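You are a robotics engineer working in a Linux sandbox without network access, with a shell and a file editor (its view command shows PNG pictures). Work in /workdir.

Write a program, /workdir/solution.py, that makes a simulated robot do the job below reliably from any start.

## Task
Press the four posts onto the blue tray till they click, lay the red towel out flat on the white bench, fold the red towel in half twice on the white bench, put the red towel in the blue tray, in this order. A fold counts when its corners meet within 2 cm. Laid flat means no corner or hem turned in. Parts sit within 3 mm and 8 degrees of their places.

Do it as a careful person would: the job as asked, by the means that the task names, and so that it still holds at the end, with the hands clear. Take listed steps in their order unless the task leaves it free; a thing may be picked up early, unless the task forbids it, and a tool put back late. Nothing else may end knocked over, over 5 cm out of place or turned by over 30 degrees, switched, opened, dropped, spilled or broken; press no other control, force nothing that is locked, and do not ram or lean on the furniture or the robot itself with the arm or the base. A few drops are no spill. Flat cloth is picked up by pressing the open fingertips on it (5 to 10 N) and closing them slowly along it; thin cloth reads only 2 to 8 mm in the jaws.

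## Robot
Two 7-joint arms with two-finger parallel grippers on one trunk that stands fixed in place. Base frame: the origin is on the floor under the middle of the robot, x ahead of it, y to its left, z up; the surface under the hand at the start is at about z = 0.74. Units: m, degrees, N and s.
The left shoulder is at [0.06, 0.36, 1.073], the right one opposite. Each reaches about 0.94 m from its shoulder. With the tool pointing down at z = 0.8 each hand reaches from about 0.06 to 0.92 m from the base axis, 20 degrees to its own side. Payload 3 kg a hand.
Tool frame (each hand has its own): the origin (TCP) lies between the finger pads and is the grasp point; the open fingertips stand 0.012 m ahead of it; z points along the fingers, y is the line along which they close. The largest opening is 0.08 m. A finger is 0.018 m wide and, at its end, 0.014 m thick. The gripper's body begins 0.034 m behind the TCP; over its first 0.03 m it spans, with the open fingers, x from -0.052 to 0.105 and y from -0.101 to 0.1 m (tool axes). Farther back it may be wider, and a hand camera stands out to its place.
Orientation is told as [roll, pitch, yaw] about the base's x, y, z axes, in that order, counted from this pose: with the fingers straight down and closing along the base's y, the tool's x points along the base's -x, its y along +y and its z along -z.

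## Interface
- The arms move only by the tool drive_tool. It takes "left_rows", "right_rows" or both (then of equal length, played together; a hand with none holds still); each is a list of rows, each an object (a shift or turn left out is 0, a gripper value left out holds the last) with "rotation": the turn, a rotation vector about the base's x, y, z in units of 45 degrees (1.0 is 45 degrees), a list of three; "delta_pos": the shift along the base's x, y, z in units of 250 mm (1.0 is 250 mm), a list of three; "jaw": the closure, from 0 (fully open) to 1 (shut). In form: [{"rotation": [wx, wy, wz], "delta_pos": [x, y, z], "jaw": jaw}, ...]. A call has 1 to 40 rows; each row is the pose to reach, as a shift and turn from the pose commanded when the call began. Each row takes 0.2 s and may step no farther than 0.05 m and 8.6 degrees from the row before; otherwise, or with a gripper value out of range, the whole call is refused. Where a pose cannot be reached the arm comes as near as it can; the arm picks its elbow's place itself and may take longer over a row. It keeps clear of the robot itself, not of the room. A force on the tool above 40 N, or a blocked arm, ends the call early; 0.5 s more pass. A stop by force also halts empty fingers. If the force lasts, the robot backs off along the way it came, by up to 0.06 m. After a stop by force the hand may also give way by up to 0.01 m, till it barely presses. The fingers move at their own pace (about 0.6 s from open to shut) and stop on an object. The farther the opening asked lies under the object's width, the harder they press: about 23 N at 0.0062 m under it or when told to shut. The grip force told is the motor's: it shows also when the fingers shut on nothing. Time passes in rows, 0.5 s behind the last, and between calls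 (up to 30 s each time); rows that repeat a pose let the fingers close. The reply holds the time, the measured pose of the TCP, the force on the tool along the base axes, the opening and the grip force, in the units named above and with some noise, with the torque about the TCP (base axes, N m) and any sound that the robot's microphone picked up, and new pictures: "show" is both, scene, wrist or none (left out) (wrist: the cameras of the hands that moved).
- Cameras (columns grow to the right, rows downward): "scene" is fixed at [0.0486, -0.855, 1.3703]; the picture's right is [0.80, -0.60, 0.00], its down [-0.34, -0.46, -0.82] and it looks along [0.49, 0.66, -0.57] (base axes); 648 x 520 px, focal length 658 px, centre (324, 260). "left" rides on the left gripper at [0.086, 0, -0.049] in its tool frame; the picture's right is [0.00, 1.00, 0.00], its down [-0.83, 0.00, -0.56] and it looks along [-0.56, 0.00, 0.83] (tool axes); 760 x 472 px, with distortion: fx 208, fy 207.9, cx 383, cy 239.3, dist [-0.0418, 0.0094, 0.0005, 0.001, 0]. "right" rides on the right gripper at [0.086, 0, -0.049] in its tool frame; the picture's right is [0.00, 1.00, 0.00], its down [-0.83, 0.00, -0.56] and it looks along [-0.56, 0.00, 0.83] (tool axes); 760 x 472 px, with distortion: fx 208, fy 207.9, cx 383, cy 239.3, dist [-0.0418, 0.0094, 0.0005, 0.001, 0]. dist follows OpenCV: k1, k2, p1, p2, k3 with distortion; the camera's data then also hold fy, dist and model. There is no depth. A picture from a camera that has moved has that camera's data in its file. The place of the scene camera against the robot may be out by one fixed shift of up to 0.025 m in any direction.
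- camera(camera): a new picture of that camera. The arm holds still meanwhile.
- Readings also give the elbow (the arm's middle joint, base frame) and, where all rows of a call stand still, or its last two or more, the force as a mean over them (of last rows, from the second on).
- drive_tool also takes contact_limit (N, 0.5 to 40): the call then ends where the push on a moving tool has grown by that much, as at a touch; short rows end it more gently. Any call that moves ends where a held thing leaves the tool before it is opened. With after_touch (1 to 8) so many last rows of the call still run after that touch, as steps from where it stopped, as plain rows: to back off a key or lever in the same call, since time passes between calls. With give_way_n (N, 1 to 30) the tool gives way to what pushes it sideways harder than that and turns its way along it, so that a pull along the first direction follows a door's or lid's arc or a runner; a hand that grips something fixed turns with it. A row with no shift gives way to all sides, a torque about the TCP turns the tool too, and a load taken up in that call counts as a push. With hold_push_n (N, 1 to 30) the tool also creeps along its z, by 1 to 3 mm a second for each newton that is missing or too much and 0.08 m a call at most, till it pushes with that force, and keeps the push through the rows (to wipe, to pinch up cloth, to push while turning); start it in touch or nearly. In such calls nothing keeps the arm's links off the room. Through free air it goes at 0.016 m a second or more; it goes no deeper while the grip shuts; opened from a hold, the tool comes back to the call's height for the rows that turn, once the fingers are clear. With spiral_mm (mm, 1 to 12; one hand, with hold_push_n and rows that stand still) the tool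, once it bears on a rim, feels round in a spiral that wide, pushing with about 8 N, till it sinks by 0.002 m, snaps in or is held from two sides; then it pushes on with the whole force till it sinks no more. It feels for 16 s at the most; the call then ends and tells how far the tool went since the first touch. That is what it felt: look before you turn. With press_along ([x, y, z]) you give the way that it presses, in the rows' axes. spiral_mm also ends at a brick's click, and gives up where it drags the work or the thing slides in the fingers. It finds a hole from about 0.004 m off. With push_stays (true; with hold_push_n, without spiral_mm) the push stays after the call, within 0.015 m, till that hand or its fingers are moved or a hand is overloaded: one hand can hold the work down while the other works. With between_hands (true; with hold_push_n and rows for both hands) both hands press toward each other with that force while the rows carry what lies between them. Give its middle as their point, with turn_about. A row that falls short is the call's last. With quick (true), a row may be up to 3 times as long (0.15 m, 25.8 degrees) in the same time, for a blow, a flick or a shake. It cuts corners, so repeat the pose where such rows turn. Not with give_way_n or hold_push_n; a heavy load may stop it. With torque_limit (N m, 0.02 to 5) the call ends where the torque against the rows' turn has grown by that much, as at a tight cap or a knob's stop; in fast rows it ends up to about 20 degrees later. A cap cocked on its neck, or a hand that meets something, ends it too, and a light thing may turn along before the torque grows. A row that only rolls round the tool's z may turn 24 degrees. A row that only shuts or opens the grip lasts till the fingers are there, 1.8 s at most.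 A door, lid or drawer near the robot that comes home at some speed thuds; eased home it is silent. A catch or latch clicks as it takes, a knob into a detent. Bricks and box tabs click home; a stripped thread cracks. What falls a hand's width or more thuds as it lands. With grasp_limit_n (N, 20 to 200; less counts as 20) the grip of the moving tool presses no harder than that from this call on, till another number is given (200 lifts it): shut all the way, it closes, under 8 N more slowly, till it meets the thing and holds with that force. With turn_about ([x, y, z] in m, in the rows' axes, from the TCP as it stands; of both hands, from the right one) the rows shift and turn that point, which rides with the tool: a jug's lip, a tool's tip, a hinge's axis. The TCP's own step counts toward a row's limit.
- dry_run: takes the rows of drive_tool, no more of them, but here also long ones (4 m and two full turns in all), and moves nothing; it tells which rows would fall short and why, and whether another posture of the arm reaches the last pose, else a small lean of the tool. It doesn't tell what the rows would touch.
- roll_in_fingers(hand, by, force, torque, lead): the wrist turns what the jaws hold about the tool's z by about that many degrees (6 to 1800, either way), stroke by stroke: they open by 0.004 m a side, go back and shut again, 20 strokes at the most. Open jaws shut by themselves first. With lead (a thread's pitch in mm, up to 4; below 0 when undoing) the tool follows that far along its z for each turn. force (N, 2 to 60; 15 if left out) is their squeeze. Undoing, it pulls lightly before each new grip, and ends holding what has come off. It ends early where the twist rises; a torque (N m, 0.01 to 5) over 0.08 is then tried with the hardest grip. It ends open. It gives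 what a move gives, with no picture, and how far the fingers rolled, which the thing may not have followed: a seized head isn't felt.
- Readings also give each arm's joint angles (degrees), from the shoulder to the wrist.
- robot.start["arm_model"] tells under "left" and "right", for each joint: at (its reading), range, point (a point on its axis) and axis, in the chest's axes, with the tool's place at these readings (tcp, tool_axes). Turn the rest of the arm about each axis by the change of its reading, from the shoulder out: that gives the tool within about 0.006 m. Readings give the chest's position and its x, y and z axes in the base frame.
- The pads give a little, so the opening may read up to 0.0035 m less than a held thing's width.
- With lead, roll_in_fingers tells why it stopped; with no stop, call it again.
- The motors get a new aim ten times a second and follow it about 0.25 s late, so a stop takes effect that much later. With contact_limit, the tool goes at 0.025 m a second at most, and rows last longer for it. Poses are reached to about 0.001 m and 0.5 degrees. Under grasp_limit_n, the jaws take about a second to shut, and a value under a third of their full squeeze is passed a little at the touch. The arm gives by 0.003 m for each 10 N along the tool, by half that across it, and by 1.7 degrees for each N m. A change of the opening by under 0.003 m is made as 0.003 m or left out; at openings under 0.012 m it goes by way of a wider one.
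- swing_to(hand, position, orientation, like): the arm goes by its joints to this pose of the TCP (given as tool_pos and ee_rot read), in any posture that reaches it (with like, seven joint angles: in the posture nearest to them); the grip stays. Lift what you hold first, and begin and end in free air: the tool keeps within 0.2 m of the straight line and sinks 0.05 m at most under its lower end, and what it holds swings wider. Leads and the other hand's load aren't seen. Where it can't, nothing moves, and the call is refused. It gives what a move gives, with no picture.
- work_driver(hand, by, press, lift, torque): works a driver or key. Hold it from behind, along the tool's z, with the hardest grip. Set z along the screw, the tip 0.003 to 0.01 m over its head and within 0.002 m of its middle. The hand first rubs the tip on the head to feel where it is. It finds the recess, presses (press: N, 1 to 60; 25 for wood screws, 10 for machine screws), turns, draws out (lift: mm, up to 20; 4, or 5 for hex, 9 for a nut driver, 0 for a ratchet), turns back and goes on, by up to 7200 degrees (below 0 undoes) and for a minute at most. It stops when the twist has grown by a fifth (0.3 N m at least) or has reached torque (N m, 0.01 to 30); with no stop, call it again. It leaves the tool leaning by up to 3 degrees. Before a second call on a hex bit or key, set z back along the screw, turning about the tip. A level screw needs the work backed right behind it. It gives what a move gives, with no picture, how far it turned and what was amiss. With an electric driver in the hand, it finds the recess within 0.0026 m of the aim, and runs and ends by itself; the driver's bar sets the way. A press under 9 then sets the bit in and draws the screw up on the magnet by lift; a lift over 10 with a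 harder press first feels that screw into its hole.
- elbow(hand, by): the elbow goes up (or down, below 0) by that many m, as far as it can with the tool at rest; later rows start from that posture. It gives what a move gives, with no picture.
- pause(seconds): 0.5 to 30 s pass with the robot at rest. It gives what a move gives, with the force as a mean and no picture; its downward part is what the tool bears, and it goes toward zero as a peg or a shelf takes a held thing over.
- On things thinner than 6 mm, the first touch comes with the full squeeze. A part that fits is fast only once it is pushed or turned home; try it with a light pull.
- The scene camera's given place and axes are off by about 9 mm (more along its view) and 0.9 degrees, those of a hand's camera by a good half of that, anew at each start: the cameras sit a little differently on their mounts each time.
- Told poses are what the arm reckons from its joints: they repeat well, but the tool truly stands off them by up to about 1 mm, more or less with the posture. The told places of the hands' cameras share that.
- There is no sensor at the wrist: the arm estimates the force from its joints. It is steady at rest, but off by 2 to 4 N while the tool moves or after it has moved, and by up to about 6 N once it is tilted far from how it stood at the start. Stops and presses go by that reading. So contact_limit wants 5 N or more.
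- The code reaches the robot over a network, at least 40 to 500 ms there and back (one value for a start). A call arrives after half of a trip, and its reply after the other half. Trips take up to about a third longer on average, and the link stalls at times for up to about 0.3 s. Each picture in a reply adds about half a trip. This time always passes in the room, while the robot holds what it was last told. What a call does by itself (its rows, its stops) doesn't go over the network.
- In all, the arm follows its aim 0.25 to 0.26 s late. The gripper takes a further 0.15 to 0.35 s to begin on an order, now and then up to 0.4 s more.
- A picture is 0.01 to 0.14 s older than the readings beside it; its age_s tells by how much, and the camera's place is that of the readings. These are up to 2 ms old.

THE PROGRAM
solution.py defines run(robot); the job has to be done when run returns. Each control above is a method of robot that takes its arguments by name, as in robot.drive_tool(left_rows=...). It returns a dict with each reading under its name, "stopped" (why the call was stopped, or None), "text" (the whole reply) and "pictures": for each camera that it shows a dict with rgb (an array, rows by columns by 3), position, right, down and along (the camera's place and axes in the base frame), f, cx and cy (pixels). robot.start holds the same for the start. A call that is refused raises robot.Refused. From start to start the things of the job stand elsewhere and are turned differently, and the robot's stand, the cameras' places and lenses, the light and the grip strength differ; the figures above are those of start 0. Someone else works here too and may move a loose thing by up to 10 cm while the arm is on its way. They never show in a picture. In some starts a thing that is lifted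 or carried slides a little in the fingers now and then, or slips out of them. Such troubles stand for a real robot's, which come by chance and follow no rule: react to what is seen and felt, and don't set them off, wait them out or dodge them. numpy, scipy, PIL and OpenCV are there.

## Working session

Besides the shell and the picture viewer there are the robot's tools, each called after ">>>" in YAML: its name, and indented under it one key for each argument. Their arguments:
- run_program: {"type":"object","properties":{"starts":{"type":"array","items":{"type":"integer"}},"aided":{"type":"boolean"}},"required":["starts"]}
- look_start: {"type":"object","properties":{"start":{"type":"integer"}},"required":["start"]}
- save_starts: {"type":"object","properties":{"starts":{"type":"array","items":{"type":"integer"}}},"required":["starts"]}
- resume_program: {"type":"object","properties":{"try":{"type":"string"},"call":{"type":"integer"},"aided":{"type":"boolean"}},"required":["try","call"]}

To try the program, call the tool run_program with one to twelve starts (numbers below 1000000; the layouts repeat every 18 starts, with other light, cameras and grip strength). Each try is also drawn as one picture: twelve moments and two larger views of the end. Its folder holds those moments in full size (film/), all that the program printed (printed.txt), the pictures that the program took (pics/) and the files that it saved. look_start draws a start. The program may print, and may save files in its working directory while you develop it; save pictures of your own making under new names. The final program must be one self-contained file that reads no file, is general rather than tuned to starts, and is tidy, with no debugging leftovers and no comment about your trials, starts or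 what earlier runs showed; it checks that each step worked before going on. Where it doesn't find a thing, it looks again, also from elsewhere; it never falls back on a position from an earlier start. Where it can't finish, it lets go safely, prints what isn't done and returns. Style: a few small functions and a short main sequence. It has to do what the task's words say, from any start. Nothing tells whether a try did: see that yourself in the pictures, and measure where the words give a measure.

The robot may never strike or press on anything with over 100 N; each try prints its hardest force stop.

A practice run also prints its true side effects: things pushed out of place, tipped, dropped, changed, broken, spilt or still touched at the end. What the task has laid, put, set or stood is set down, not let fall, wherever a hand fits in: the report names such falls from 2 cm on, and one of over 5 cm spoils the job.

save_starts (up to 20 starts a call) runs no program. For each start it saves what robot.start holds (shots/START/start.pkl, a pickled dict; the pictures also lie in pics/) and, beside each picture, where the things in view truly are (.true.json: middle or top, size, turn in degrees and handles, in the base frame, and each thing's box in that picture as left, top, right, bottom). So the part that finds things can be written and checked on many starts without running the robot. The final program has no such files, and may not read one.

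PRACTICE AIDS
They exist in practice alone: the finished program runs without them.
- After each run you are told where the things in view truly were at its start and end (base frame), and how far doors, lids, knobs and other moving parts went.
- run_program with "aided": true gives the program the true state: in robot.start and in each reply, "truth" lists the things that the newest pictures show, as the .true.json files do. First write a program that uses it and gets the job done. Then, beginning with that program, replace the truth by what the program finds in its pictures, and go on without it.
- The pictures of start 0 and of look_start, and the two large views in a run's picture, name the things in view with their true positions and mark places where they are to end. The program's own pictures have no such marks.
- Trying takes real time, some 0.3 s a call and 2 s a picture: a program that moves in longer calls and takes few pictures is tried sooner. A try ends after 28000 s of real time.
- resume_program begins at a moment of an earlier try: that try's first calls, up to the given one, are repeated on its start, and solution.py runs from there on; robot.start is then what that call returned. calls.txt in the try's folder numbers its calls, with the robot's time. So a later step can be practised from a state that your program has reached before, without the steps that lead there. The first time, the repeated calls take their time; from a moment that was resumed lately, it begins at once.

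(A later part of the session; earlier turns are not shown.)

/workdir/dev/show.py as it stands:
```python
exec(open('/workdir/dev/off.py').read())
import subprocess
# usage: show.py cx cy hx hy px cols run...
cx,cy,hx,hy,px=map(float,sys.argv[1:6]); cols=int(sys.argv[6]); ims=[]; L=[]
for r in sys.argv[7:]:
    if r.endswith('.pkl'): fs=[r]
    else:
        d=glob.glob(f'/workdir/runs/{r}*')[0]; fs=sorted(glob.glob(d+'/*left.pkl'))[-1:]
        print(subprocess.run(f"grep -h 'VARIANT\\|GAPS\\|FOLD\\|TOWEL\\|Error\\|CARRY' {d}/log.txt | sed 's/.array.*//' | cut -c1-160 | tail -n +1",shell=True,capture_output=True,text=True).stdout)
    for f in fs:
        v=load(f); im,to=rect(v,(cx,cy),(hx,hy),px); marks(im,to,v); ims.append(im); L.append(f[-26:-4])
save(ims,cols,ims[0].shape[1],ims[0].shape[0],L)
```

>>> resume_program:
  try: "011_start1"
  call: 161
  aided: true

```text
start 1: the program ran to its end; ended at 362 s after 13 calls; force stops 0; side effects: none; picture: runs/015_start1/film.png
truly, at the start (base frame, m): blue tray middle [0.63, -0.227, 0.755], turned 88.0 degrees; yellow post middle [0.491, 0.0, 0.75], turned -133.0 degrees; yellow post middle [0.749, 0.073, 0.75], turned 139.0 degrees; yellow post middle [0.622, 0.064, 0.75], turned -41.0 degrees; yellow post middle [0.4, -0.058, 0.75], turned 81.0 degrees; red towel middle [0.621, 0.287, 0.761], its own corners [[0.538, 0.173, 0.741], [0.605, 0.211, 0.742], [0.756, 0.262, 0.741], [0.588, 0.446, 0.741]], 24% lying open; white bench top [0.693, 0.17, 0.74], turned 90.0 degrees; towel tray top [0.63, -0.227, 0.745], turned 88.0 degrees; leaflet middle [0.914, -0.182, 0.873], turned -89.0 degrees
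truly, at the end (base frame, m): blue tray middle [0.631, -0.226, 0.755], turned 88.0 degrees; yellow post middle [0.782, -0.344, 0.784], turned -139.0 degrees; yellow post middle [0.474, -0.336, 0.784], turned 48.0 degrees; yellow post middle [0.48, -0.108, 0.784], turned 119.0 degrees; yellow post middle [0.788, -0.116, 0.784], turned 138.0 degrees; red towel middle [0.552, 0.289, 0.747], its own corners [[0.415, 0.496, 0.754], [0.42, 0.507, 0.743], [0.478, -0.002, 0.744], [0.788, 0.165, 0.741]], 63% lying open; white bench top [0.693, 0.17, 0.74], turned 90.0 degrees; towel tray top [0.631, -0.226, 0.745], turned 88.0 degrees
```

>>> resume_program:
  try: "011_start1"
  call: 161
  aided: true

```text
start 1: the program ran to its end; ended at 363 s after 14 calls; force stops 0; side effects: none; picture: runs/016_start1/film.png
truly, at the start (base frame, m): blue tray middle [0.63, -0.227, 0.755], turned 88.0 degrees; yellow post middle [0.491, 0.0, 0.75], turned -133.0 degrees; yellow post middle [0.749, 0.073, 0.75], turned 139.0 degrees; yellow post middle [0.622, 0.064, 0.75], turned -41.0 degrees; yellow post middle [0.4, -0.058, 0.75], turned 81.0 degrees; red towel middle [0.621, 0.287, 0.761], its own corners [[0.538, 0.173, 0.741], [0.605, 0.211, 0.742], [0.756, 0.262, 0.741], [0.588, 0.446, 0.741]], 24% lying open; white bench top [0.693, 0.17, 0.74], turned 90.0 degrees; towel tray top [0.63, -0.227, 0.745], turned 88.0 degrees; leaflet middle [0.914, -0.182, 0.873], turned -89.0 degrees
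truly, at the end (base frame, m): blue tray middle [0.631, -0.226, 0.755], turned 88.0 degrees; yellow post middle [0.782, -0.344, 0.784], turned -139.0 degrees; yellow post middle [0.474, -0.336, 0.784], turned 48.0 degrees; yellow post middle [0.48, -0.108, 0.784], turned 119.0 degrees; yellow post middle [0.788, -0.116, 0.784], turned 138.0 degrees; red towel middle [0.548, 0.286, 0.746], its own corners [[0.418, 0.503, 0.755], [0.418, 0.501, 0.744], [0.466, -0.007, 0.744], [0.781, 0.155, 0.741]], 64% lying open; white bench top [0.693, 0.17, 0.74], turned 90.0 degrees; towel tray top [0.631, -0.226, 0.745], turned 88.0 degrees
```

>>> resume_program:
  try: "011_start1"
  call: 161
  aided: true

```text
start 1: the program ran to its end; ended at 361 s after 13 calls; force stops 0; side effects: none; picture: runs/017_start1/film.png
truly, at the start (base frame, m): blue tray middle [0.63, -0.227, 0.755], turned 88.0 degrees; yellow post middle [0.491, 0.0, 0.75], turned -133.0 degrees; yellow post middle [0.749, 0.073, 0.75], turned 139.0 degrees; yellow post middle [0.622, 0.064, 0.75], turned -41.0 degrees; yellow post middle [0.4, -0.058, 0.75], turned 81.0 degrees; red towel middle [0.621, 0.287, 0.761], its own corners [[0.538, 0.173, 0.741], [0.605, 0.211, 0.742], [0.756, 0.262, 0.741], [0.588, 0.446, 0.741]], 24% lying open; white bench top [0.693, 0.17, 0.74], turned 90.0 degrees; towel tray top [0.63, -0.227, 0.745], turned 88.0 degrees; leaflet middle [0.914, -0.182, 0.873], turned -89.0 degrees
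truly, at the end (base frame, m): blue tray middle [0.631, -0.226, 0.755], turned 88.0 degrees; yellow post middle [0.782, -0.344, 0.784], turned -139.0 degrees; yellow post middle [0.474, -0.336, 0.784], turned 48.0 degrees; yellow post middle [0.48, -0.108, 0.784], turned 119.0 degrees; yellow post middle [0.788, -0.116, 0.784], turned 138.0 degrees; red towel middle [0.552, 0.294, 0.746], its own corners [[0.415, 0.499, 0.754], [0.42, 0.504, 0.744], [0.484, -0.002, 0.744], [0.788, 0.18, 0.741]], 65% lying open; white bench top [0.693, 0.17, 0.74], turned 90.0 degrees; towel tray top [0.631, -0.226, 0.745], turned 88.0 degrees
```

```bash
cd /workdir; python3 dev/show.py .5 .24 .12 .3 .0006 1 015 016 017 | grep -v "TOWEL  "
```

```text
   1 VARIANT dict(kind='A', inset=.02, opening=.036)
  69 FOLD1 A False 
 127 TOWEL fold 1 held [[0.418, 0.495, 0.758], [0.422, 0.507, 0.744], [0.478, -0.002, 0.744], [0.788, 0.165, 0.741]] 0.63 0.782
 148 TOWEL fold 1 [[0.415, 0.496, 0.754], [0.42, 0.507, 0.743], [0.478, -0.002, 0.744], [0.788, 0.165, 0.741]] 0.63 0.782
 148 GAPS {'01': 12} z [0.754, 0.743, 0.744, 0.741]

   1 VARIANT dict(kind='A', inset=.018, opening=.028, turn=.55, over=.008)
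  55 FOLD1 A False 
  84 TOWEL fold 1 held [[0.423, 0.502, 0.758], [0.417, 0.499, 0.745], [0.466, -0.007, 0.744], [0.781, 0.155, 0.741]] 0.63 0.776
 101 TOWEL fold 1 [[0.418, 0.503, 0.755], [0.418, 0.501, 0.744], [0.466, -0.007, 0.744], [0.781, 0.155, 0.741]] 0.64 0.776
 101 GAPS {'01': 2} z [0.755, 0.744, 0.744, 0.741]

   1 VARIANT dict(kind='A', inset=.02, opening=.036, turn=1.3, height=.15, spread=.003)
  29 FOLD1 A False 
  58 TOWEL fold 1 held [[0.413, 0.489, 0.757], [0.42, 0.505, 0.743], [0.484, -0.002, 0.744], [0.787, 0.181, 0.741]] 0.62 0.782
  94 TOWEL fold 1 [[0.415, 0.499, 0.754], [0.42, 0.504, 0.744], [0.484, -0.002, 0.744], [0.788, 0.18, 0.741]] 0.65 0.775
  94 GAPS {'01': 7} z [0.754, 0.744, 0.744, 0.741]
```

View /workdir/v/a.png

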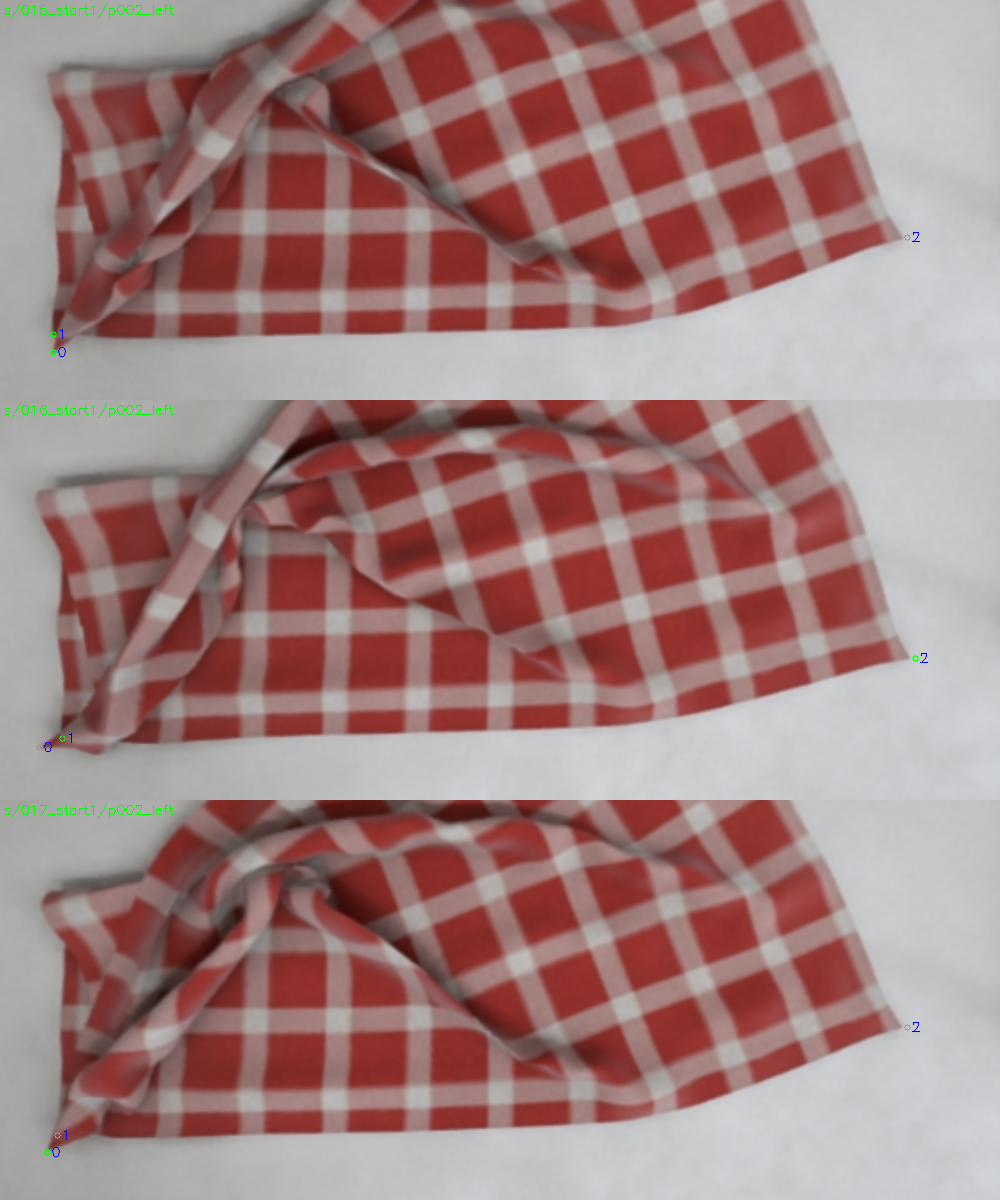

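```bash
cd /workdir; ls; ls src dev runs | head -120; wc -l src/* dev/*; cat build.sh
```

```text
build.sh
dev
pics
runs
shots
solution.py
src
start0
v
dev:
base0.py
feas.py
fitik.py
geo.py
kin.py
m_posts.py
mont.py
off.py
pads.py
queue
show.py
t1.py
t2.py
t3.py
t4.py
t5.py
tcal.py
tleaf.py
tshape.py
tshow.py
tvis.py
vis.py
x1.py
x2.py
x3.py
x_base.py
x_fold.py

runs:
002_start0
003_start1
003_start4
004_start0
004_start10
004_start14
004_start16
004_start2
004_start4
004_start5
004_start7
005_start0
005_start1
005_start3
006_start0
006_start1
006_start2
006_start3
007_start0
007_start10
007_start16
007_start2
007_start3
007_start9
009_start27
009_start45
009_start9
010_start1
010_start11
010_start17
010_start2
010_start4
010_start7
011_start1
012_start1
013_start1
014_start1
015_start1
016_start1
017_start1

src:
10_core.py
20_vision.py
30_posts.py
50_cloth.py
60_towel.py
  348 src/10_core.py
  233 src/20_vision.py
  224 src/30_posts.py
  156 src/50_cloth.py
   13 src/60_towel.py
   57 dev/base0.py
   46 dev/feas.py
   42 dev/fitik.py
   13 dev/geo.py
   39 dev/kin.py
    8 dev/m_posts.py
   17 dev/mont.py
   53 dev/off.py
    9 dev/pads.py
    0 dev/queue
   12 dev/show.py
   28 dev/t1.py
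   16 dev/t2.py
   20 dev/t3.py
   20 dev/t4.py
   14 dev/t5.py
   31 dev/tcal.py
   38 dev/tleaf.py
   20 dev/tshape.py
   15 dev/tshow.py
   23 dev/tvis.py
   58 dev/vis.py
   42 dev/x1.py
   17 dev/x2.py
    7 dev/x3.py
   28 dev/x_base.py
   67 dev/x_fold.py
 1714 total
#!/bin/bash
# usage: build.sh [main file] ; final: build.sh final
cd /workdir
if [ "$1" == final ]; then
  cat src/[1-8]*.py src/90_main.py | grep -v '# DEV$' > solution.py
else
  cat src/[1-8]*.py ${1:-src/90_main.py} > solution.py
fi
python3 -c "import ast;ast.parse(open('solution.py').read())" && wc -l solution.py
```

```bash
cd /workdir; cat src/10_core.py
```

```text
"""Fit four posts to a tray, spread a towel, fold it twice and lay it in the tray.

A pose is (x, y, z, yaw, tilt): the TCP's place, the turn about the vertical and the lean about
the line along which the fingers close. Units are m, degrees, N and s.
"""
import itertools

import cv2
import numpy as np
from scipy.optimize import least_squares
from scipy.spatial import cKDTree
from scipy.spatial.transform import Rotation
import pickle, time, traceback  # DEV

BENCH = 0.74
BENCH_DEPTH, BENCH_LEFT = 0.67, 1.01  # its depth, and how far it runs on to the left of the tray
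TRAY_HALF = np.array([0.125, 0.165])
TRAY_FLOOR, TRAY_RIM, PIN_TOP = BENCH + 0.005, BENCH + 0.016, BENCH + 0.03
PINS = np.array([(1, 1), (1, -1), (-1, -1), (-1, 1)]) * [0.1147, 0.1547]
POST_LENGTH, POST_RADIUS = 0.055, 0.0102
LEAFLET_HALF, LEAFLET_HEIGHT, LEAFLET_SLOPE = 0.21, 0.27, 57
TOWEL = np.array([0.35, 0.5])
T0 = time.time()  # DEV
def log(*a): print('%4.0f' % (time.time() - T0), *[np.round(x, 4).tolist() if isinstance(x, (np.ndarray, float, np.floating)) else x for x in a], file=open('log.txt', 'a'))  # DEV
def keep(name, thing, n=[0]): n[0] += 1; pickle.dump(thing, open(f'p{n[0]:03d}_{name}.pkl', 'wb')); log('kept', n[0], name)  # DEV


class Unfinished(Exception):
    """A step of the job could not be done."""


# ---------------------------------------------------------------- geometry

def heading(yaw):
    return np.array([np.cos(np.radians(yaw)), np.sin(np.radians(yaw))])


def bearing(vector):
    return np.degrees(np.arctan2(vector[1], vector[0]))


def unit(vector):
    return vector / max(np.linalg.norm(vector), 1e-9)


def wrap(angle):
    return (angle + 180) % 360 - 180


def spin(yaw):
    """The 2 x 2 matrix of a turn in the bench's plane."""
    return np.column_stack([heading(yaw), heading(yaw + 90)])


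def tool_axes(pose, roll=0):
    pose = np.asarray(pose, float)
    angles = np.stack([np.zeros(pose.shape[:-1]) + roll, pose[..., 4], pose[..., 3]], -1)
    return Rotation.from_euler('xyz', angles, degrees=True).as_matrix() * [-1, 1, -1]


def raised(pose, height):
    return np.asarray(pose, float) + [0, 0, height, 0, 0]


def densify(ways, step, turn):
    """Cut ways (count, waypoints, 5) into equally many short steps; the first pose is left out."""
    poses = []
    for a, b in zip(ways.swapaxes(0, 1), ways.swapaxes(0, 1)[1:]):
        need = max(np.linalg.norm((b - a)[:, :3], axis=1).max() / step,
                   np.linalg.norm((b - a)[:, 3:], axis=1).max() / turn, 1)
        count = int(np.ceil(need))
        poses += [a + (b - a) * k / count for k in range(1, count + 1)]
    return np.stack(poses, 1)


# ---------------------------------------------------------------- the arms

# Spheres (x, y, z, radius in the tool's frame) that cover the hand, its camera and the wrist.
HAND = np.array([(0, y, z, r) for y in (-.078, -.04, 0, .04, .078) for z, r in ((-.056, .023), (-.082, .031))]
                + [(-.04, 0, -.067, .017), (-.04, 0, -.088, .017), (.095, 0, -.069, .019), (.06, 0, -.085, .012),
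                   (0, .05, -.13, .045), (0, -.05, -.13, .045), (0, 0, -.15, .055), (0, 0, -.2, .06), (0, 0, -.25, .06)])
CAMERA = np.array([0.086, 0, -0.049])
MAX_OPENING = 0.08
# Postures from which the search for joint angles sets out.
POSTURES = np.array([(-swivel, 25, swivel, 110, twist, 50, roll) for swivel, twist in ((0, 0), (30, -60), (-30, 60), (0, 80), (0, -80))
                     for roll in (-150, -45, 60)], float)


class Arm:
    """One arm: its latest readings, its kinematics and the correction of its camera's mount."""

    def __init__(self, cell, name):
        model, chest = cell.robot.start['arm_model'][name], np.array(cell.robot.start['chest position'])
        self.cell, self.name, self.side = cell, name, 1 if name == 'left' else -1
        self.zero = np.array(model['at'])
        self.low, self.high = np.array(model['range']).T + [[7], [-7]]
        self.low[3], self.high[3], self.low[5] = 38, self.high[3] + 3, -8
        self.points, self.axes = np.array(model['point']) + chest, np.array(model['axis'])
        self.tcp, self.frame = np.array(model['tcp']) + chest, np.array(model['tool_axes']).T
        self.shoulder = self.points[0, :2]
        self.mount = np.zeros(6)
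        self.yaw, self.aim = 0.0, None

    def read(self, what):
        return np.array(self.cell.readings[f'{self.name}_{what}'], float)

    @property
    def pose(self):
        _, tilt, yaw = self.read('ee_rot')
        return np.array([*self.read('tool_pos'), self.yaw + wrap(yaw - self.yaw), tilt])

    @property
    def origin(self):
        """The place and the tool axes that rows count from: those last commanded if known, else those measured."""
        if self.aim is not None and np.linalg.norm((self.aim - self.pose)[:3]) < .005:
            return self.aim[:3], tool_axes(self.aim)
        return self.pose[:3], tool_axes(self.pose, self.read('ee_rot')[0])

    @property
    def other(self):
        return self.cell.right if self is self.cell.left else self.cell.left

    def forward(self, joints):
        """TCPs, tool axes, joint points and joint axes for many sets of joint angles."""
        turn, shift = np.tile(np.eye(3), (len(joints), 1, 1)), np.zeros((len(joints), 3))
        points, axes = [], []
        for point, axis, change in zip(self.points, self.axes, (joints - self.zero).T):
            points.append(turn @ point + shift)
            axes.append(turn @ axis)
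            turn = turn @ Rotation.from_rotvec(np.outer(change, axis), degrees=True).as_matrix()
            shift = points[-1] - turn @ point
        return turn @ self.tcp + shift, turn @ self.frame, np.stack(points, 1), np.stack(axes, 1)

    def inverse(self, poses, joints, rounds=4):
        """Joint angles that reach the poses by the least change from those given; and which poses are reached."""
        wanted = tool_axes(poses)
        for left in range(rounds, -1, -1):
            tcp, frame, points, axes = self.forward(joints)
            twist = Rotation.from_matrix(wanted @ frame.swapaxes(1, 2)).as_rotvec()
            error = np.hstack([poses[:, :3] - tcp, .25 * twist])
            if not left:
                return joints, np.linalg.norm(error, axis=1) < .002
            jacobian = np.concatenate([np.cross(axes, tcp[:, None] - points), .25 * axes], 2)
            change = jacobian @ np.linalg.solve(jacobian.swapaxes(1, 2) @ jacobian + 2e-4 * np.eye(6), error[..., None])
            change = np.degrees(change[..., 0])
            joints = np.clip(joints + change / np.maximum(1, np.abs(change).max(1)[:, None] / 25), self.low, self.high)

    def spheres(self, joints, opening):
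        """Centres and radii of spheres round the fingers, the hand and the forearm."""
        fingers = [(0, side * (opening / 2 + out), z, r) for side in (-1, 1)
                   for out, z, r in ((.007, .001, .009), (.012, -.02, .012))]
        hand = np.vstack([fingers, HAND])
        tcp, frame, points, axes = self.forward(joints)
        wrist, elbow, across = points[:, 5], points[:, 3], .07 * axes[:, 5]
        links = [wrist, wrist + across, wrist - across, .7 * wrist + .3 * elbow, .35 * wrist + .65 * elbow, elbow]
        centres = np.hstack([tcp[:, None] + hand[:, :3] @ frame.swapaxes(1, 2), np.stack(links, 1)])
        return centres, np.r_[hand[:, 3], .085, .075, .075, .1, .09, .11]

    def discomfort(self, joints, opening, margin=.001, alone=False):
        """How near postures come to things and to the joints' limits: infinite where the arm would touch."""
        centres, radii = self.spheres(joints, opening)
        gaps = self.cell.clearance(centres) - radii
        if not alone:
            others, sizes = self.other.spheres(self.other.read('joint angles')[None], MAX_OPENING)
            gaps = np.minimum(gaps, (np.linalg.norm(centres[:, :, None] - others, axis=3) - sizes).min(2) - radii - .02)
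        slack = np.minimum(joints - self.low, self.high - joints).min(1)
        strain = np.maximum(0, 1 - slack / 25) + np.maximum(0, np.abs(joints[:, 2]) / 40 - .5)
        strain += np.maximum(0, 1 - gaps[:, 4:14].min(1) / .03) + 2 * np.maximum(0, 1 - gaps[:, 18:].min(1) / .05)
        return np.where(gaps.min(1) > margin, strain, np.inf)

    def rate(self, ways, joints, opening=MAX_OPENING, alone=False):
        """The worst discomfort along each way, begun in its own posture; infinite where the arm can't follow."""
        costs, joints = np.zeros(len(ways)), joints.copy()
        for poses in densify(ways, .04, 12).swapaxes(0, 1):
            alive = np.isfinite(costs)
            if alive.any():
                joints[alive], reached = self.inverse(poses[alive], joints[alive])
                here = np.where(reached, self.discomfort(joints[alive], opening, alone=alone), np.inf)
                costs[alive] = np.maximum(costs[alive], here)
        return costs

    def rate_swings(self, postures):
        """The cost of going by the joints from the present posture to each of others."""
        start, costs = self.read('joint angles'), np.zeros(len(postures))
        ends = self.forward(np.vstack([start, postures]))[0]
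        for part in np.arange(.1, .95, .1):
            joints = start + part * (postures - start)
            tcp = self.forward(joints)[0]
            astray = np.linalg.norm(tcp - (1 - part) * ends[0] - part * ends[1:], axis=1) > .18
            astray |= tcp[:, 2] < np.minimum(ends[0, 2], ends[1:, 2]) - .04
            costs[astray | np.isinf(self.discomfort(joints, MAX_OPENING, margin=.02))] = np.inf
        return costs + np.abs(postures - start).max(1) / 200

    def plan(self, ways, extra=0, swing=True, worst=4, count=4, **options):
        """Postures in which to begin some of the ways, as (cost, posture, way), the best first."""
        ways = np.array([[way[0], *way] for way in ways], float)
        extra = np.repeat(np.zeros(len(ways)) + extra, len(POSTURES))
        ways, seeds = np.repeat(ways, len(POSTURES), 0), np.tile(POSTURES, (len(ways), 1))
        seeds[:, 0] -= self.side * bearing((ways[:, 0, :2] - self.shoulder).T)
        postures, reached = self.inverse(ways[:, 0], seeds, rounds=20)
        costs = np.where(reached, extra, np.inf)
        if reached.any():
            costs[reached] += self.rate(ways[reached], postures[reached], **options)
        good = costs - extra < worst
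        costs[~good] = np.inf
        if good.any() and swing:
            costs[good] += self.rate_swings(postures[good])
        log('plan', self.name, len(ways), reached.sum(), good.sum(), np.isfinite(costs).sum(), costs.min(), 'q', postures[costs.argmin()].round())  # DEV
        return [(costs[k], postures[k], ways[k, 1:]) for k in np.argsort(costs)[:count] if np.isfinite(costs[k])]

    def swing(self, ways, **options):
        """Swing to the first pose of the handiest of several ways, and return that way; or None."""
        way = self.take_up(self.plan(ways, **options))
        if way is None and self.pose[2] < 1.04 and self.plan(ways, swing=False, **options):
            self.park()
            way = self.take_up(self.plan(ways, **options))
        return way

    def take_up(self, plans):
        for _, posture, way in plans:
            try:
                reply = self.cell.call('swing_to', hand=self.name, position=way[0, :3].tolist(), like=posture.tolist(),
                                       orientation=[0.0, float(way[0, 4]), float(wrap(way[0, 3]))])
            except self.cell.robot.Refused as e:  # DEV
                log('REFUSED', e); continue  # DEV
            except self.cell.robot.Refused:
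                continue
            self.yaw, self.aim = way[0, 3], None if reply['stopped'] else way[0]
            return None if reply['stopped'] else way
        return None

    def park(self):
        """Take the hand up and to its own side of the work."""
        home = np.array([.42, self.cell.tray[1] + (.72 if self.side > 0 else -.05), 1.05, 0, 15])
        if np.linalg.norm((self.pose - home)[:3]) < .01 or self.take_up(self.plan([[home]])) is not None:
            return
        self.move([[*self.pose[:2], max(1, self.pose[2]), self.pose[3], 15]])
        if self.take_up(self.plan([[home]]) + self.plan([[home]], swing=False)) is None:
            raise Unfinished(f'the {self.name} hand could not be moved aside')

    def move(self, way, **options):
        return self.cell.drive({self: way}, **options)

    def set_jaws(self, openings, **options):
        rows = [{'jaw': float(1 - opening / MAX_OPENING)} for opening in openings]
        return self.cell.call('drive_tool', **{f'{self.name}_rows': rows}, **options)

    def look(self):
        picture = self.cell.call('camera', camera=self.name)['pictures'][self.name]
        keep(self.name, (picture, self.cell.readings.get('truth'), self.mount, self.pose))  # DEV
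        return View(picture, self.mount)

    def look_at(self, spot, distance, yaws=(0,), tilts=(15, 0, -15, -30)):
        """A picture of a spot on the bench, from as steep above as the arm can manage; or None."""
        ways, extra = [], []
        for yaw, tilt in itertools.product(yaws, tilts):
            axes = tool_axes([0, 0, 0, yaw, tilt])
            eye = np.array([*spot, BENCH]) - distance * axes @ [-.36, 0, .93]
            ways.append([(*(eye - axes @ CAMERA), yaw, tilt)])
            extra.append((tilts[0] - tilt) / 15)
        return None if self.swing(ways, extra=extra) is None else self.look()


class Cell:
    """The robot and what is known of the things round it."""

    def __init__(self, robot):
        self.robot, self.readings = robot, dict(robot.start)
        self.left, self.right = Arm(self, 'left'), Arm(self, 'right')
        self.tray = self.leaflet = self.heap = self.front = self.end = None
        self.loose, self.fitted = [], []

    def call(self, control, **arguments):
        reply = getattr(self.robot, control)(**arguments)
        self.readings.update(reply)
        if reply.get('stopped') or 'hold_push_n' in arguments:
            self.left.aim = self.right.aim = None
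        if control != 'camera':  # DEV
            for arm in (self.left, self.right):  # DEV
                if f'{arm.name}_rows' in arguments or arguments.get('hand') == arm.name: log('  t', reply['time_s'], arm.name, arm.pose, 'F', arm.read('ft_force'), 'w', arm.read('grip_width'), arm.read('grip_force'), 'q', arm.read('joint angles').round())  # DEV
            extra = [l for l in reply['text'].split('\n') if not l.startswith(('left', 'right', 'chest', 'time_s'))]  # DEV
            if extra: log('     ', extra)  # DEV
        return reply

    def drive(self, ways, speed=.22, opening=None, **options):
        """Move one arm or both through their waypoints; stops early where a call is stopped."""
        arms = list(ways)
        paths = densify(np.array([[arm.pose, *ways[arm]] for arm in arms], float), speed * .2, 8)
        while True:
            turned = np.abs(paths[:, :40, 3] - [[arm.pose[3]] for arm in arms]).max(0)
            count = max(1, np.cumprod(turned < 160).sum())
            rows = {}
            for arm, path in zip(arms, paths[:, :count]):
                place, axes = arm.origin
                turns = Rotation.from_matrix(tool_axes(path) @ axes.T).as_rotvec(degrees=True) / 45
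                shifts = (path[:, :3] - place) / .25
                jaw = {} if opening is None else {'jaw': float(1 - opening / MAX_OPENING)}
                rows[f'{arm.name}_rows'] = [{'delta_pos': s.tolist(), 'rotation': t.tolist(), **jaw}
                                            for s, t in zip(shifts, turns)]
                arm.yaw, arm.aim = (arm.pose[3] + path[-1, 3]) / 2, None if arm.aim is None else path[-1]
            reply = self.call('drive_tool', **rows, **options)
            for arm in arms:
                arm.yaw = arm.pose[3]
            paths = paths[:, count:]
            if reply['stopped'] or not paths.shape[1]:
                return reply
            if any(np.linalg.norm(path[0, :3] - arm.pose[:3]) > .049 for arm, path in zip(arms, paths)):
                return {**reply, 'stopped': 'the arm fell short'}

    def pins(self):
        return self.tray[:2] + PINS @ spin(self.tray[2]).T

    def beside_tray(self, spots):
        """How far spots lie outside the tray's outline (below 0 inside)."""
        return (np.abs((spots - self.tray[:2]) @ spin(self.tray[2])) - TRAY_HALF).max(-1)

    def before_leaflet(self, spots, z):
        if self.leaflet is None:
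            return np.ones(spots.shape[:-1])
        behind, aside = np.moveaxis((spots - self.leaflet[:2]) @ spin(self.leaflet[2]), -1, 0)
        up, out = heading(LEAFLET_SLOPE)
        beyond = np.maximum(np.abs(aside) - LEAFLET_HALF, z - BENCH - LEAFLET_HEIGHT)
        return np.maximum(up * (z - BENCH) - out * behind, beyond) - .004

    def from_heap(self, spots):
        return self.heap.query(spots)[0] if self.heap else np.ones(spots.shape[:-1])

    def clearance(self, points):
        """Distance of points from the bench, the walls and the rigid things on the bench."""
        spots, z = points[..., :2], points[..., 2]
        gaps = [z - BENCH, self.before_leaflet(spots, z), np.hypot(self.from_heap(spots), np.maximum(z - BENCH - .02, 0))]
        for arm in (self.left, self.right):
            gaps.append(np.hypot(np.linalg.norm(spots - arm.shoulder, axis=-1), np.maximum(z - 1.1, 0)) - .115)
        if self.front is not None:
            gaps += [self.front + BENCH_DEPTH - spots[..., 0], self.end - spots[..., 1]]
        if self.tray is not None:
            outside = self.beside_tray(spots)
            gaps += [np.hypot(np.maximum(np.abs(outside + .002) - .002, 0), np.maximum(z - TRAY_RIM, 0)),
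                     np.maximum(outside, z - TRAY_FLOOR)]
            for index, pin in enumerate(self.pins()):
                top, radius = (TRAY_RIM + .047, .011) if index in self.fitted else (PIN_TOP - .008, .009)
                gaps.append(np.hypot(np.linalg.norm(spots - pin, axis=-1), np.maximum(z - top, 0)) - radius)
        for post in self.loose:
            along, across = np.moveaxis((spots - post[:2]) @ spin(post[2]), -1, 0)
            gaps.append(np.sqrt(np.maximum(np.abs(along) - .02, 0) ** 2 + across ** 2 + (z - BENCH - .01) ** 2) - .011)
        return np.minimum.reduce(gaps)
```

```bash
cd /workdir; cat src/50_cloth.py src/60_towel.py
```

```text
# ---------------------------------------------------------------- handling cloth

PINCH_Z, HOVER = BENCH + 0.016, 0.11


def leaning(arm, spot, z, yaw, most=22):
    """A pose whose fingers lean outward where the arm is stretched, and inward where it is cramped."""
    reach = spot - arm.shoulder
    far = np.hypot(np.linalg.norm(reach), z - .86)
    lean = 250 * (far - np.clip(far, .36, .68)) * unit(reach) @ heading(yaw)
    return np.array([*spot, z, yaw, -np.clip(lean, -most, most)])


def above(arm, pose):
    """A pose to hover over a grip, shifted to where the arm is at ease."""
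    reach = pose[:2] - arm.shoulder
    return np.array([*(arm.shoulder + unit(reach) * np.clip(np.linalg.norm(reach), .4, .8)), pose[2] + HOVER, *pose[3:]])


def keep_apart(plans):
    """Whether two arms stay clear of each other when they follow their plans together."""
    paths = densify(np.array([[way[0], *way] for _, _, way in plans.values()]), .05, 15)
    bodies = []
    for (arm, (_, posture, _)), path in zip(plans.items(), paths):
        joints = [posture[None]]
        for pose in path:
            joints.append(arm.inverse(pose[None], joints[-1])[0])
        bodies.append(arm.spheres(np.vstack(joints), .04))
    (ours, radii), (theirs, sizes) = bodies
    return (np.linalg.norm(ours[:, :, None] - theirs[:, None], axis=3) - radii[:, None] - sizes).min() > .012


def plan_together(choices):
    """From each arm's (ways, extra costs), the cheapest plans that go together, and their cost; or None."""
    plans = []
    for arm, (ways, extra) in choices.items():
        plans.append(arm.plan(ways, extra, swing=False, opening=.04, alone=True, count=12))
        if not plans[-1]:
            return None
    for both in sorted(itertools.product(*plans), key=lambda both: sum(plan[0] for plan in both))[:40]:
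        if len(both) == 1 or keep_apart(dict(zip(choices, both))):
            return dict(zip(choices, both))
    return None


def work_jaws(cell, arms, openings, **options):
    rows = [{'jaw': float(1 - opening / MAX_OPENING)} for opening in openings]
    return cell.call('drive_tool', **{f'{arm.name}_rows': rows for arm in arms}, **options)


def holds_cloth(arm):
    return .0007 < arm.read('grip_width') < .02


def pinch(cell, poses, opening=.04, push=7):
    """Press the open fingertips on the cloth and close them along it. Tells whether every hand holds it."""
    cell.drive({arm: [raised(pose, .035)] for arm, pose in poses.items()}, opening=opening)
    cell.drive({arm: [raised(pose, .005)] for arm, pose in poses.items()}, speed=.08)
    work_jaws(cell, poses, [opening] * 5 + [*np.linspace(opening, 0, 8), 0], hold_push_n=push)
    if any(arm.read('grip_force') < 5 for arm in poses):
        work_jaws(cell, poses, [0, 0])
    return all(map(holds_cloth, poses))


def let_go(cell, arms, opening=.03, push=None):
    if push:
        work_jaws(cell, arms, [0] * 5 + [*np.linspace(.012, opening, 6), opening], hold_push_n=push)
    else:
        work_jaws(cell, arms, [.012, .02, opening, opening])
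    cell.drive({arm: [raised(arm.pose, .035), above(arm, arm.pose)] for arm in arms}, speed=.12)


def laying(arm, y, yaw, zone, way, drop):
    """The poses that trail a hanging towel onto the zone, toward the robot (way -1) or away from it (+1)."""
    end = zone[0] + TOWEL[0] / 2 + way * (TOWEL[0] / 2 - .016)
    steps = [(.41, drop + .02), (.39, drop - .005), (.24, drop - .14), (.2, .15), (.045, .012), (0, .003)]
    return [leaning(arm, np.array([end - way * back, y]), PINCH_Z + height, yaw, 22 + 100 * height) for back, height in steps]


def plan_hang(cell, grips, body, zone):
    """Plans for two hands to take grips (spot, outward direction), turn them to face the robot and lay the towel."""
    (right, _), (left, _) = grips
    turn, span = wrap(90 - bearing(left - right)), np.linalg.norm(left - right)
    natural = np.sign(((left + right) / 2 - body) @ heading(-turn))
    for way in (natural, -natural):
        choices = {}
        for arm, (spot, outward), y in zip((cell.right, cell.left), grips, zone[1] + .016 + np.array([0, max(span, .45)])):
            ways, extra = [], []
            for flip, skew in itertools.product((0, 180), (0, -30, 30, -60, 60)):
                grip = leaning(arm, spot, PINCH_Z, outward + flip + skew)
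                yaw = grip[3] + turn
                middle = leaning(arm, np.array([zone[0] + .16, y]), 1.0, yaw, 45)
                ways.append([above(arm, grip), grip, above(arm, grip), middle, *laying(arm, y, yaw, zone, way, .34)])
                extra.append(abs(skew) / 25)
            choices[arm] = ways, extra
        plans = plan_together(choices) if abs(turn) < 125 else None
        if plans:
            return plans, way
    return None, 0


def hover(plans):
    """Swing the planned hands over their grips. Tells whether they got there."""
    for arm, plan in plans.items():
        if np.isinf(arm.rate_swings(plan[1][None])[0]):
            arm.park()
        if np.isinf(arm.rate_swings(plan[1][None])[0]) or arm.take_up([plan]) is None:
            return False
    return True


def hang_and_lay(cell, plans, way, zone):
    """Lift the towel by two grips, draw it taut between them and trail it onto the bench. Returns its span."""
    right, left = plans
    ways = {arm: plan[2].copy() for arm, plan in plans.items()}
    if not hover(plans) or not pinch(cell, {arm: poses[1] for arm, poses in ways.items()}):
        return None
    span = np.linalg.norm(ways[left][1, :2] - ways[right][1, :2])
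    ways[left][3, 1] = ways[right][3, 1] + span - .01
    cell.drive({arm: poses[2:4] for arm, poses in ways.items()})
    left.move([[*left.pose[:1], right.pose[1] + .56, *left.pose[2:]]], speed=.025, contact_limit=7)
    span = left.pose[1] - right.pose[1] - .008
    drop = .34 if span > .41 else .48
    log('span', span)  # DEV
    cell.drive({arm: laying(arm, y, ways[arm][3, 3], zone, way, drop)[:1] for arm, y in zip(plans, right.pose[1] + np.array([0, span]))})
    scene(cell, 'hung')  # DEV
    cell.drive({arm: laying(arm, y, ways[arm][3, 3], zone, way, drop)[1:] for arm, y in zip(plans, right.pose[1] + np.array([0, span]))}, speed=.15)
    return span


def plan_trail(cell, spot, outward, zone):
    """A plan for one hand to lift the towel by a grip and trail it along the zone, ending at its right end."""
    x = zone[0] + TOWEL[0] / 2
    steps = [(.53, .6), (.51, .55), (.28, .28), (.07, .04), (.01, .005)]
    for arm in (cell.left, cell.right):
        ways, extra = [], []
        for flip, skew, end in itertools.product((0, 180), (0, -30, 30), (-90, -50, -130)):
            grip = leaning(arm, spot, PINCH_Z, outward + flip + skew)
            yaw = grip[3] + wrap(end - outward)
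            ways.append([above(arm, grip), grip, above(arm, grip),
                         *(leaning(arm, np.array([x, zone[1] + y]), PINCH_Z + height, yaw, 22 + 60 * height) for y, height in steps)])
            extra.append(abs(skew) / 25 + abs(end + 90) / 80)
        plans = plan_together({arm: (ways, extra)})
        if plans:
            return plans
    return None


def hang_and_trail(cell, plans):
    (arm, (_, _, way)), = plans.items()
    if hover(plans) and pinch(cell, {arm: way[1]}):
        arm.move(way[2:4])
        scene(cell, 'hung')  # DEV
        arm.move(way[4:], speed=.18)


# ---------------------------------------------------------------- the towel

def choose_zone(cell):
    """The near right corner of the patch of bench where both arms can best work on the flat towel."""
    zones = level_grid(cell.front + np.arange(.035, .25, .01), cell.tray[1] + np.arange(.15, .55, .01))[..., :2].reshape(-1, 2)
    rim = zones[:, None] + np.array([(x, y) for x in np.linspace(0, 1, 9) for y in np.linspace(0, 1, 9)]) * TOWEL
    room = np.minimum(cell.beside_tray(rim) - .05, cell.before_leaflet(rim + [.07, 0], BENCH + .01) - .03).min(1)
    strains = [np.linalg.norm(zones + [TOWEL[0], 0] - cell.right.shoulder, axis=1) - .74,
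               .44 - np.linalg.norm(zones + [0, TOWEL[1]] - cell.left.shoulder, axis=1),
               .5 * (zones[:, 1] + TOWEL[1] + .24 - cell.end), -10 * room]
    return zones[np.argmin((np.maximum(strains, 0) ** 2).sum(0) + 1e-3 * zones[:, 0])]
```

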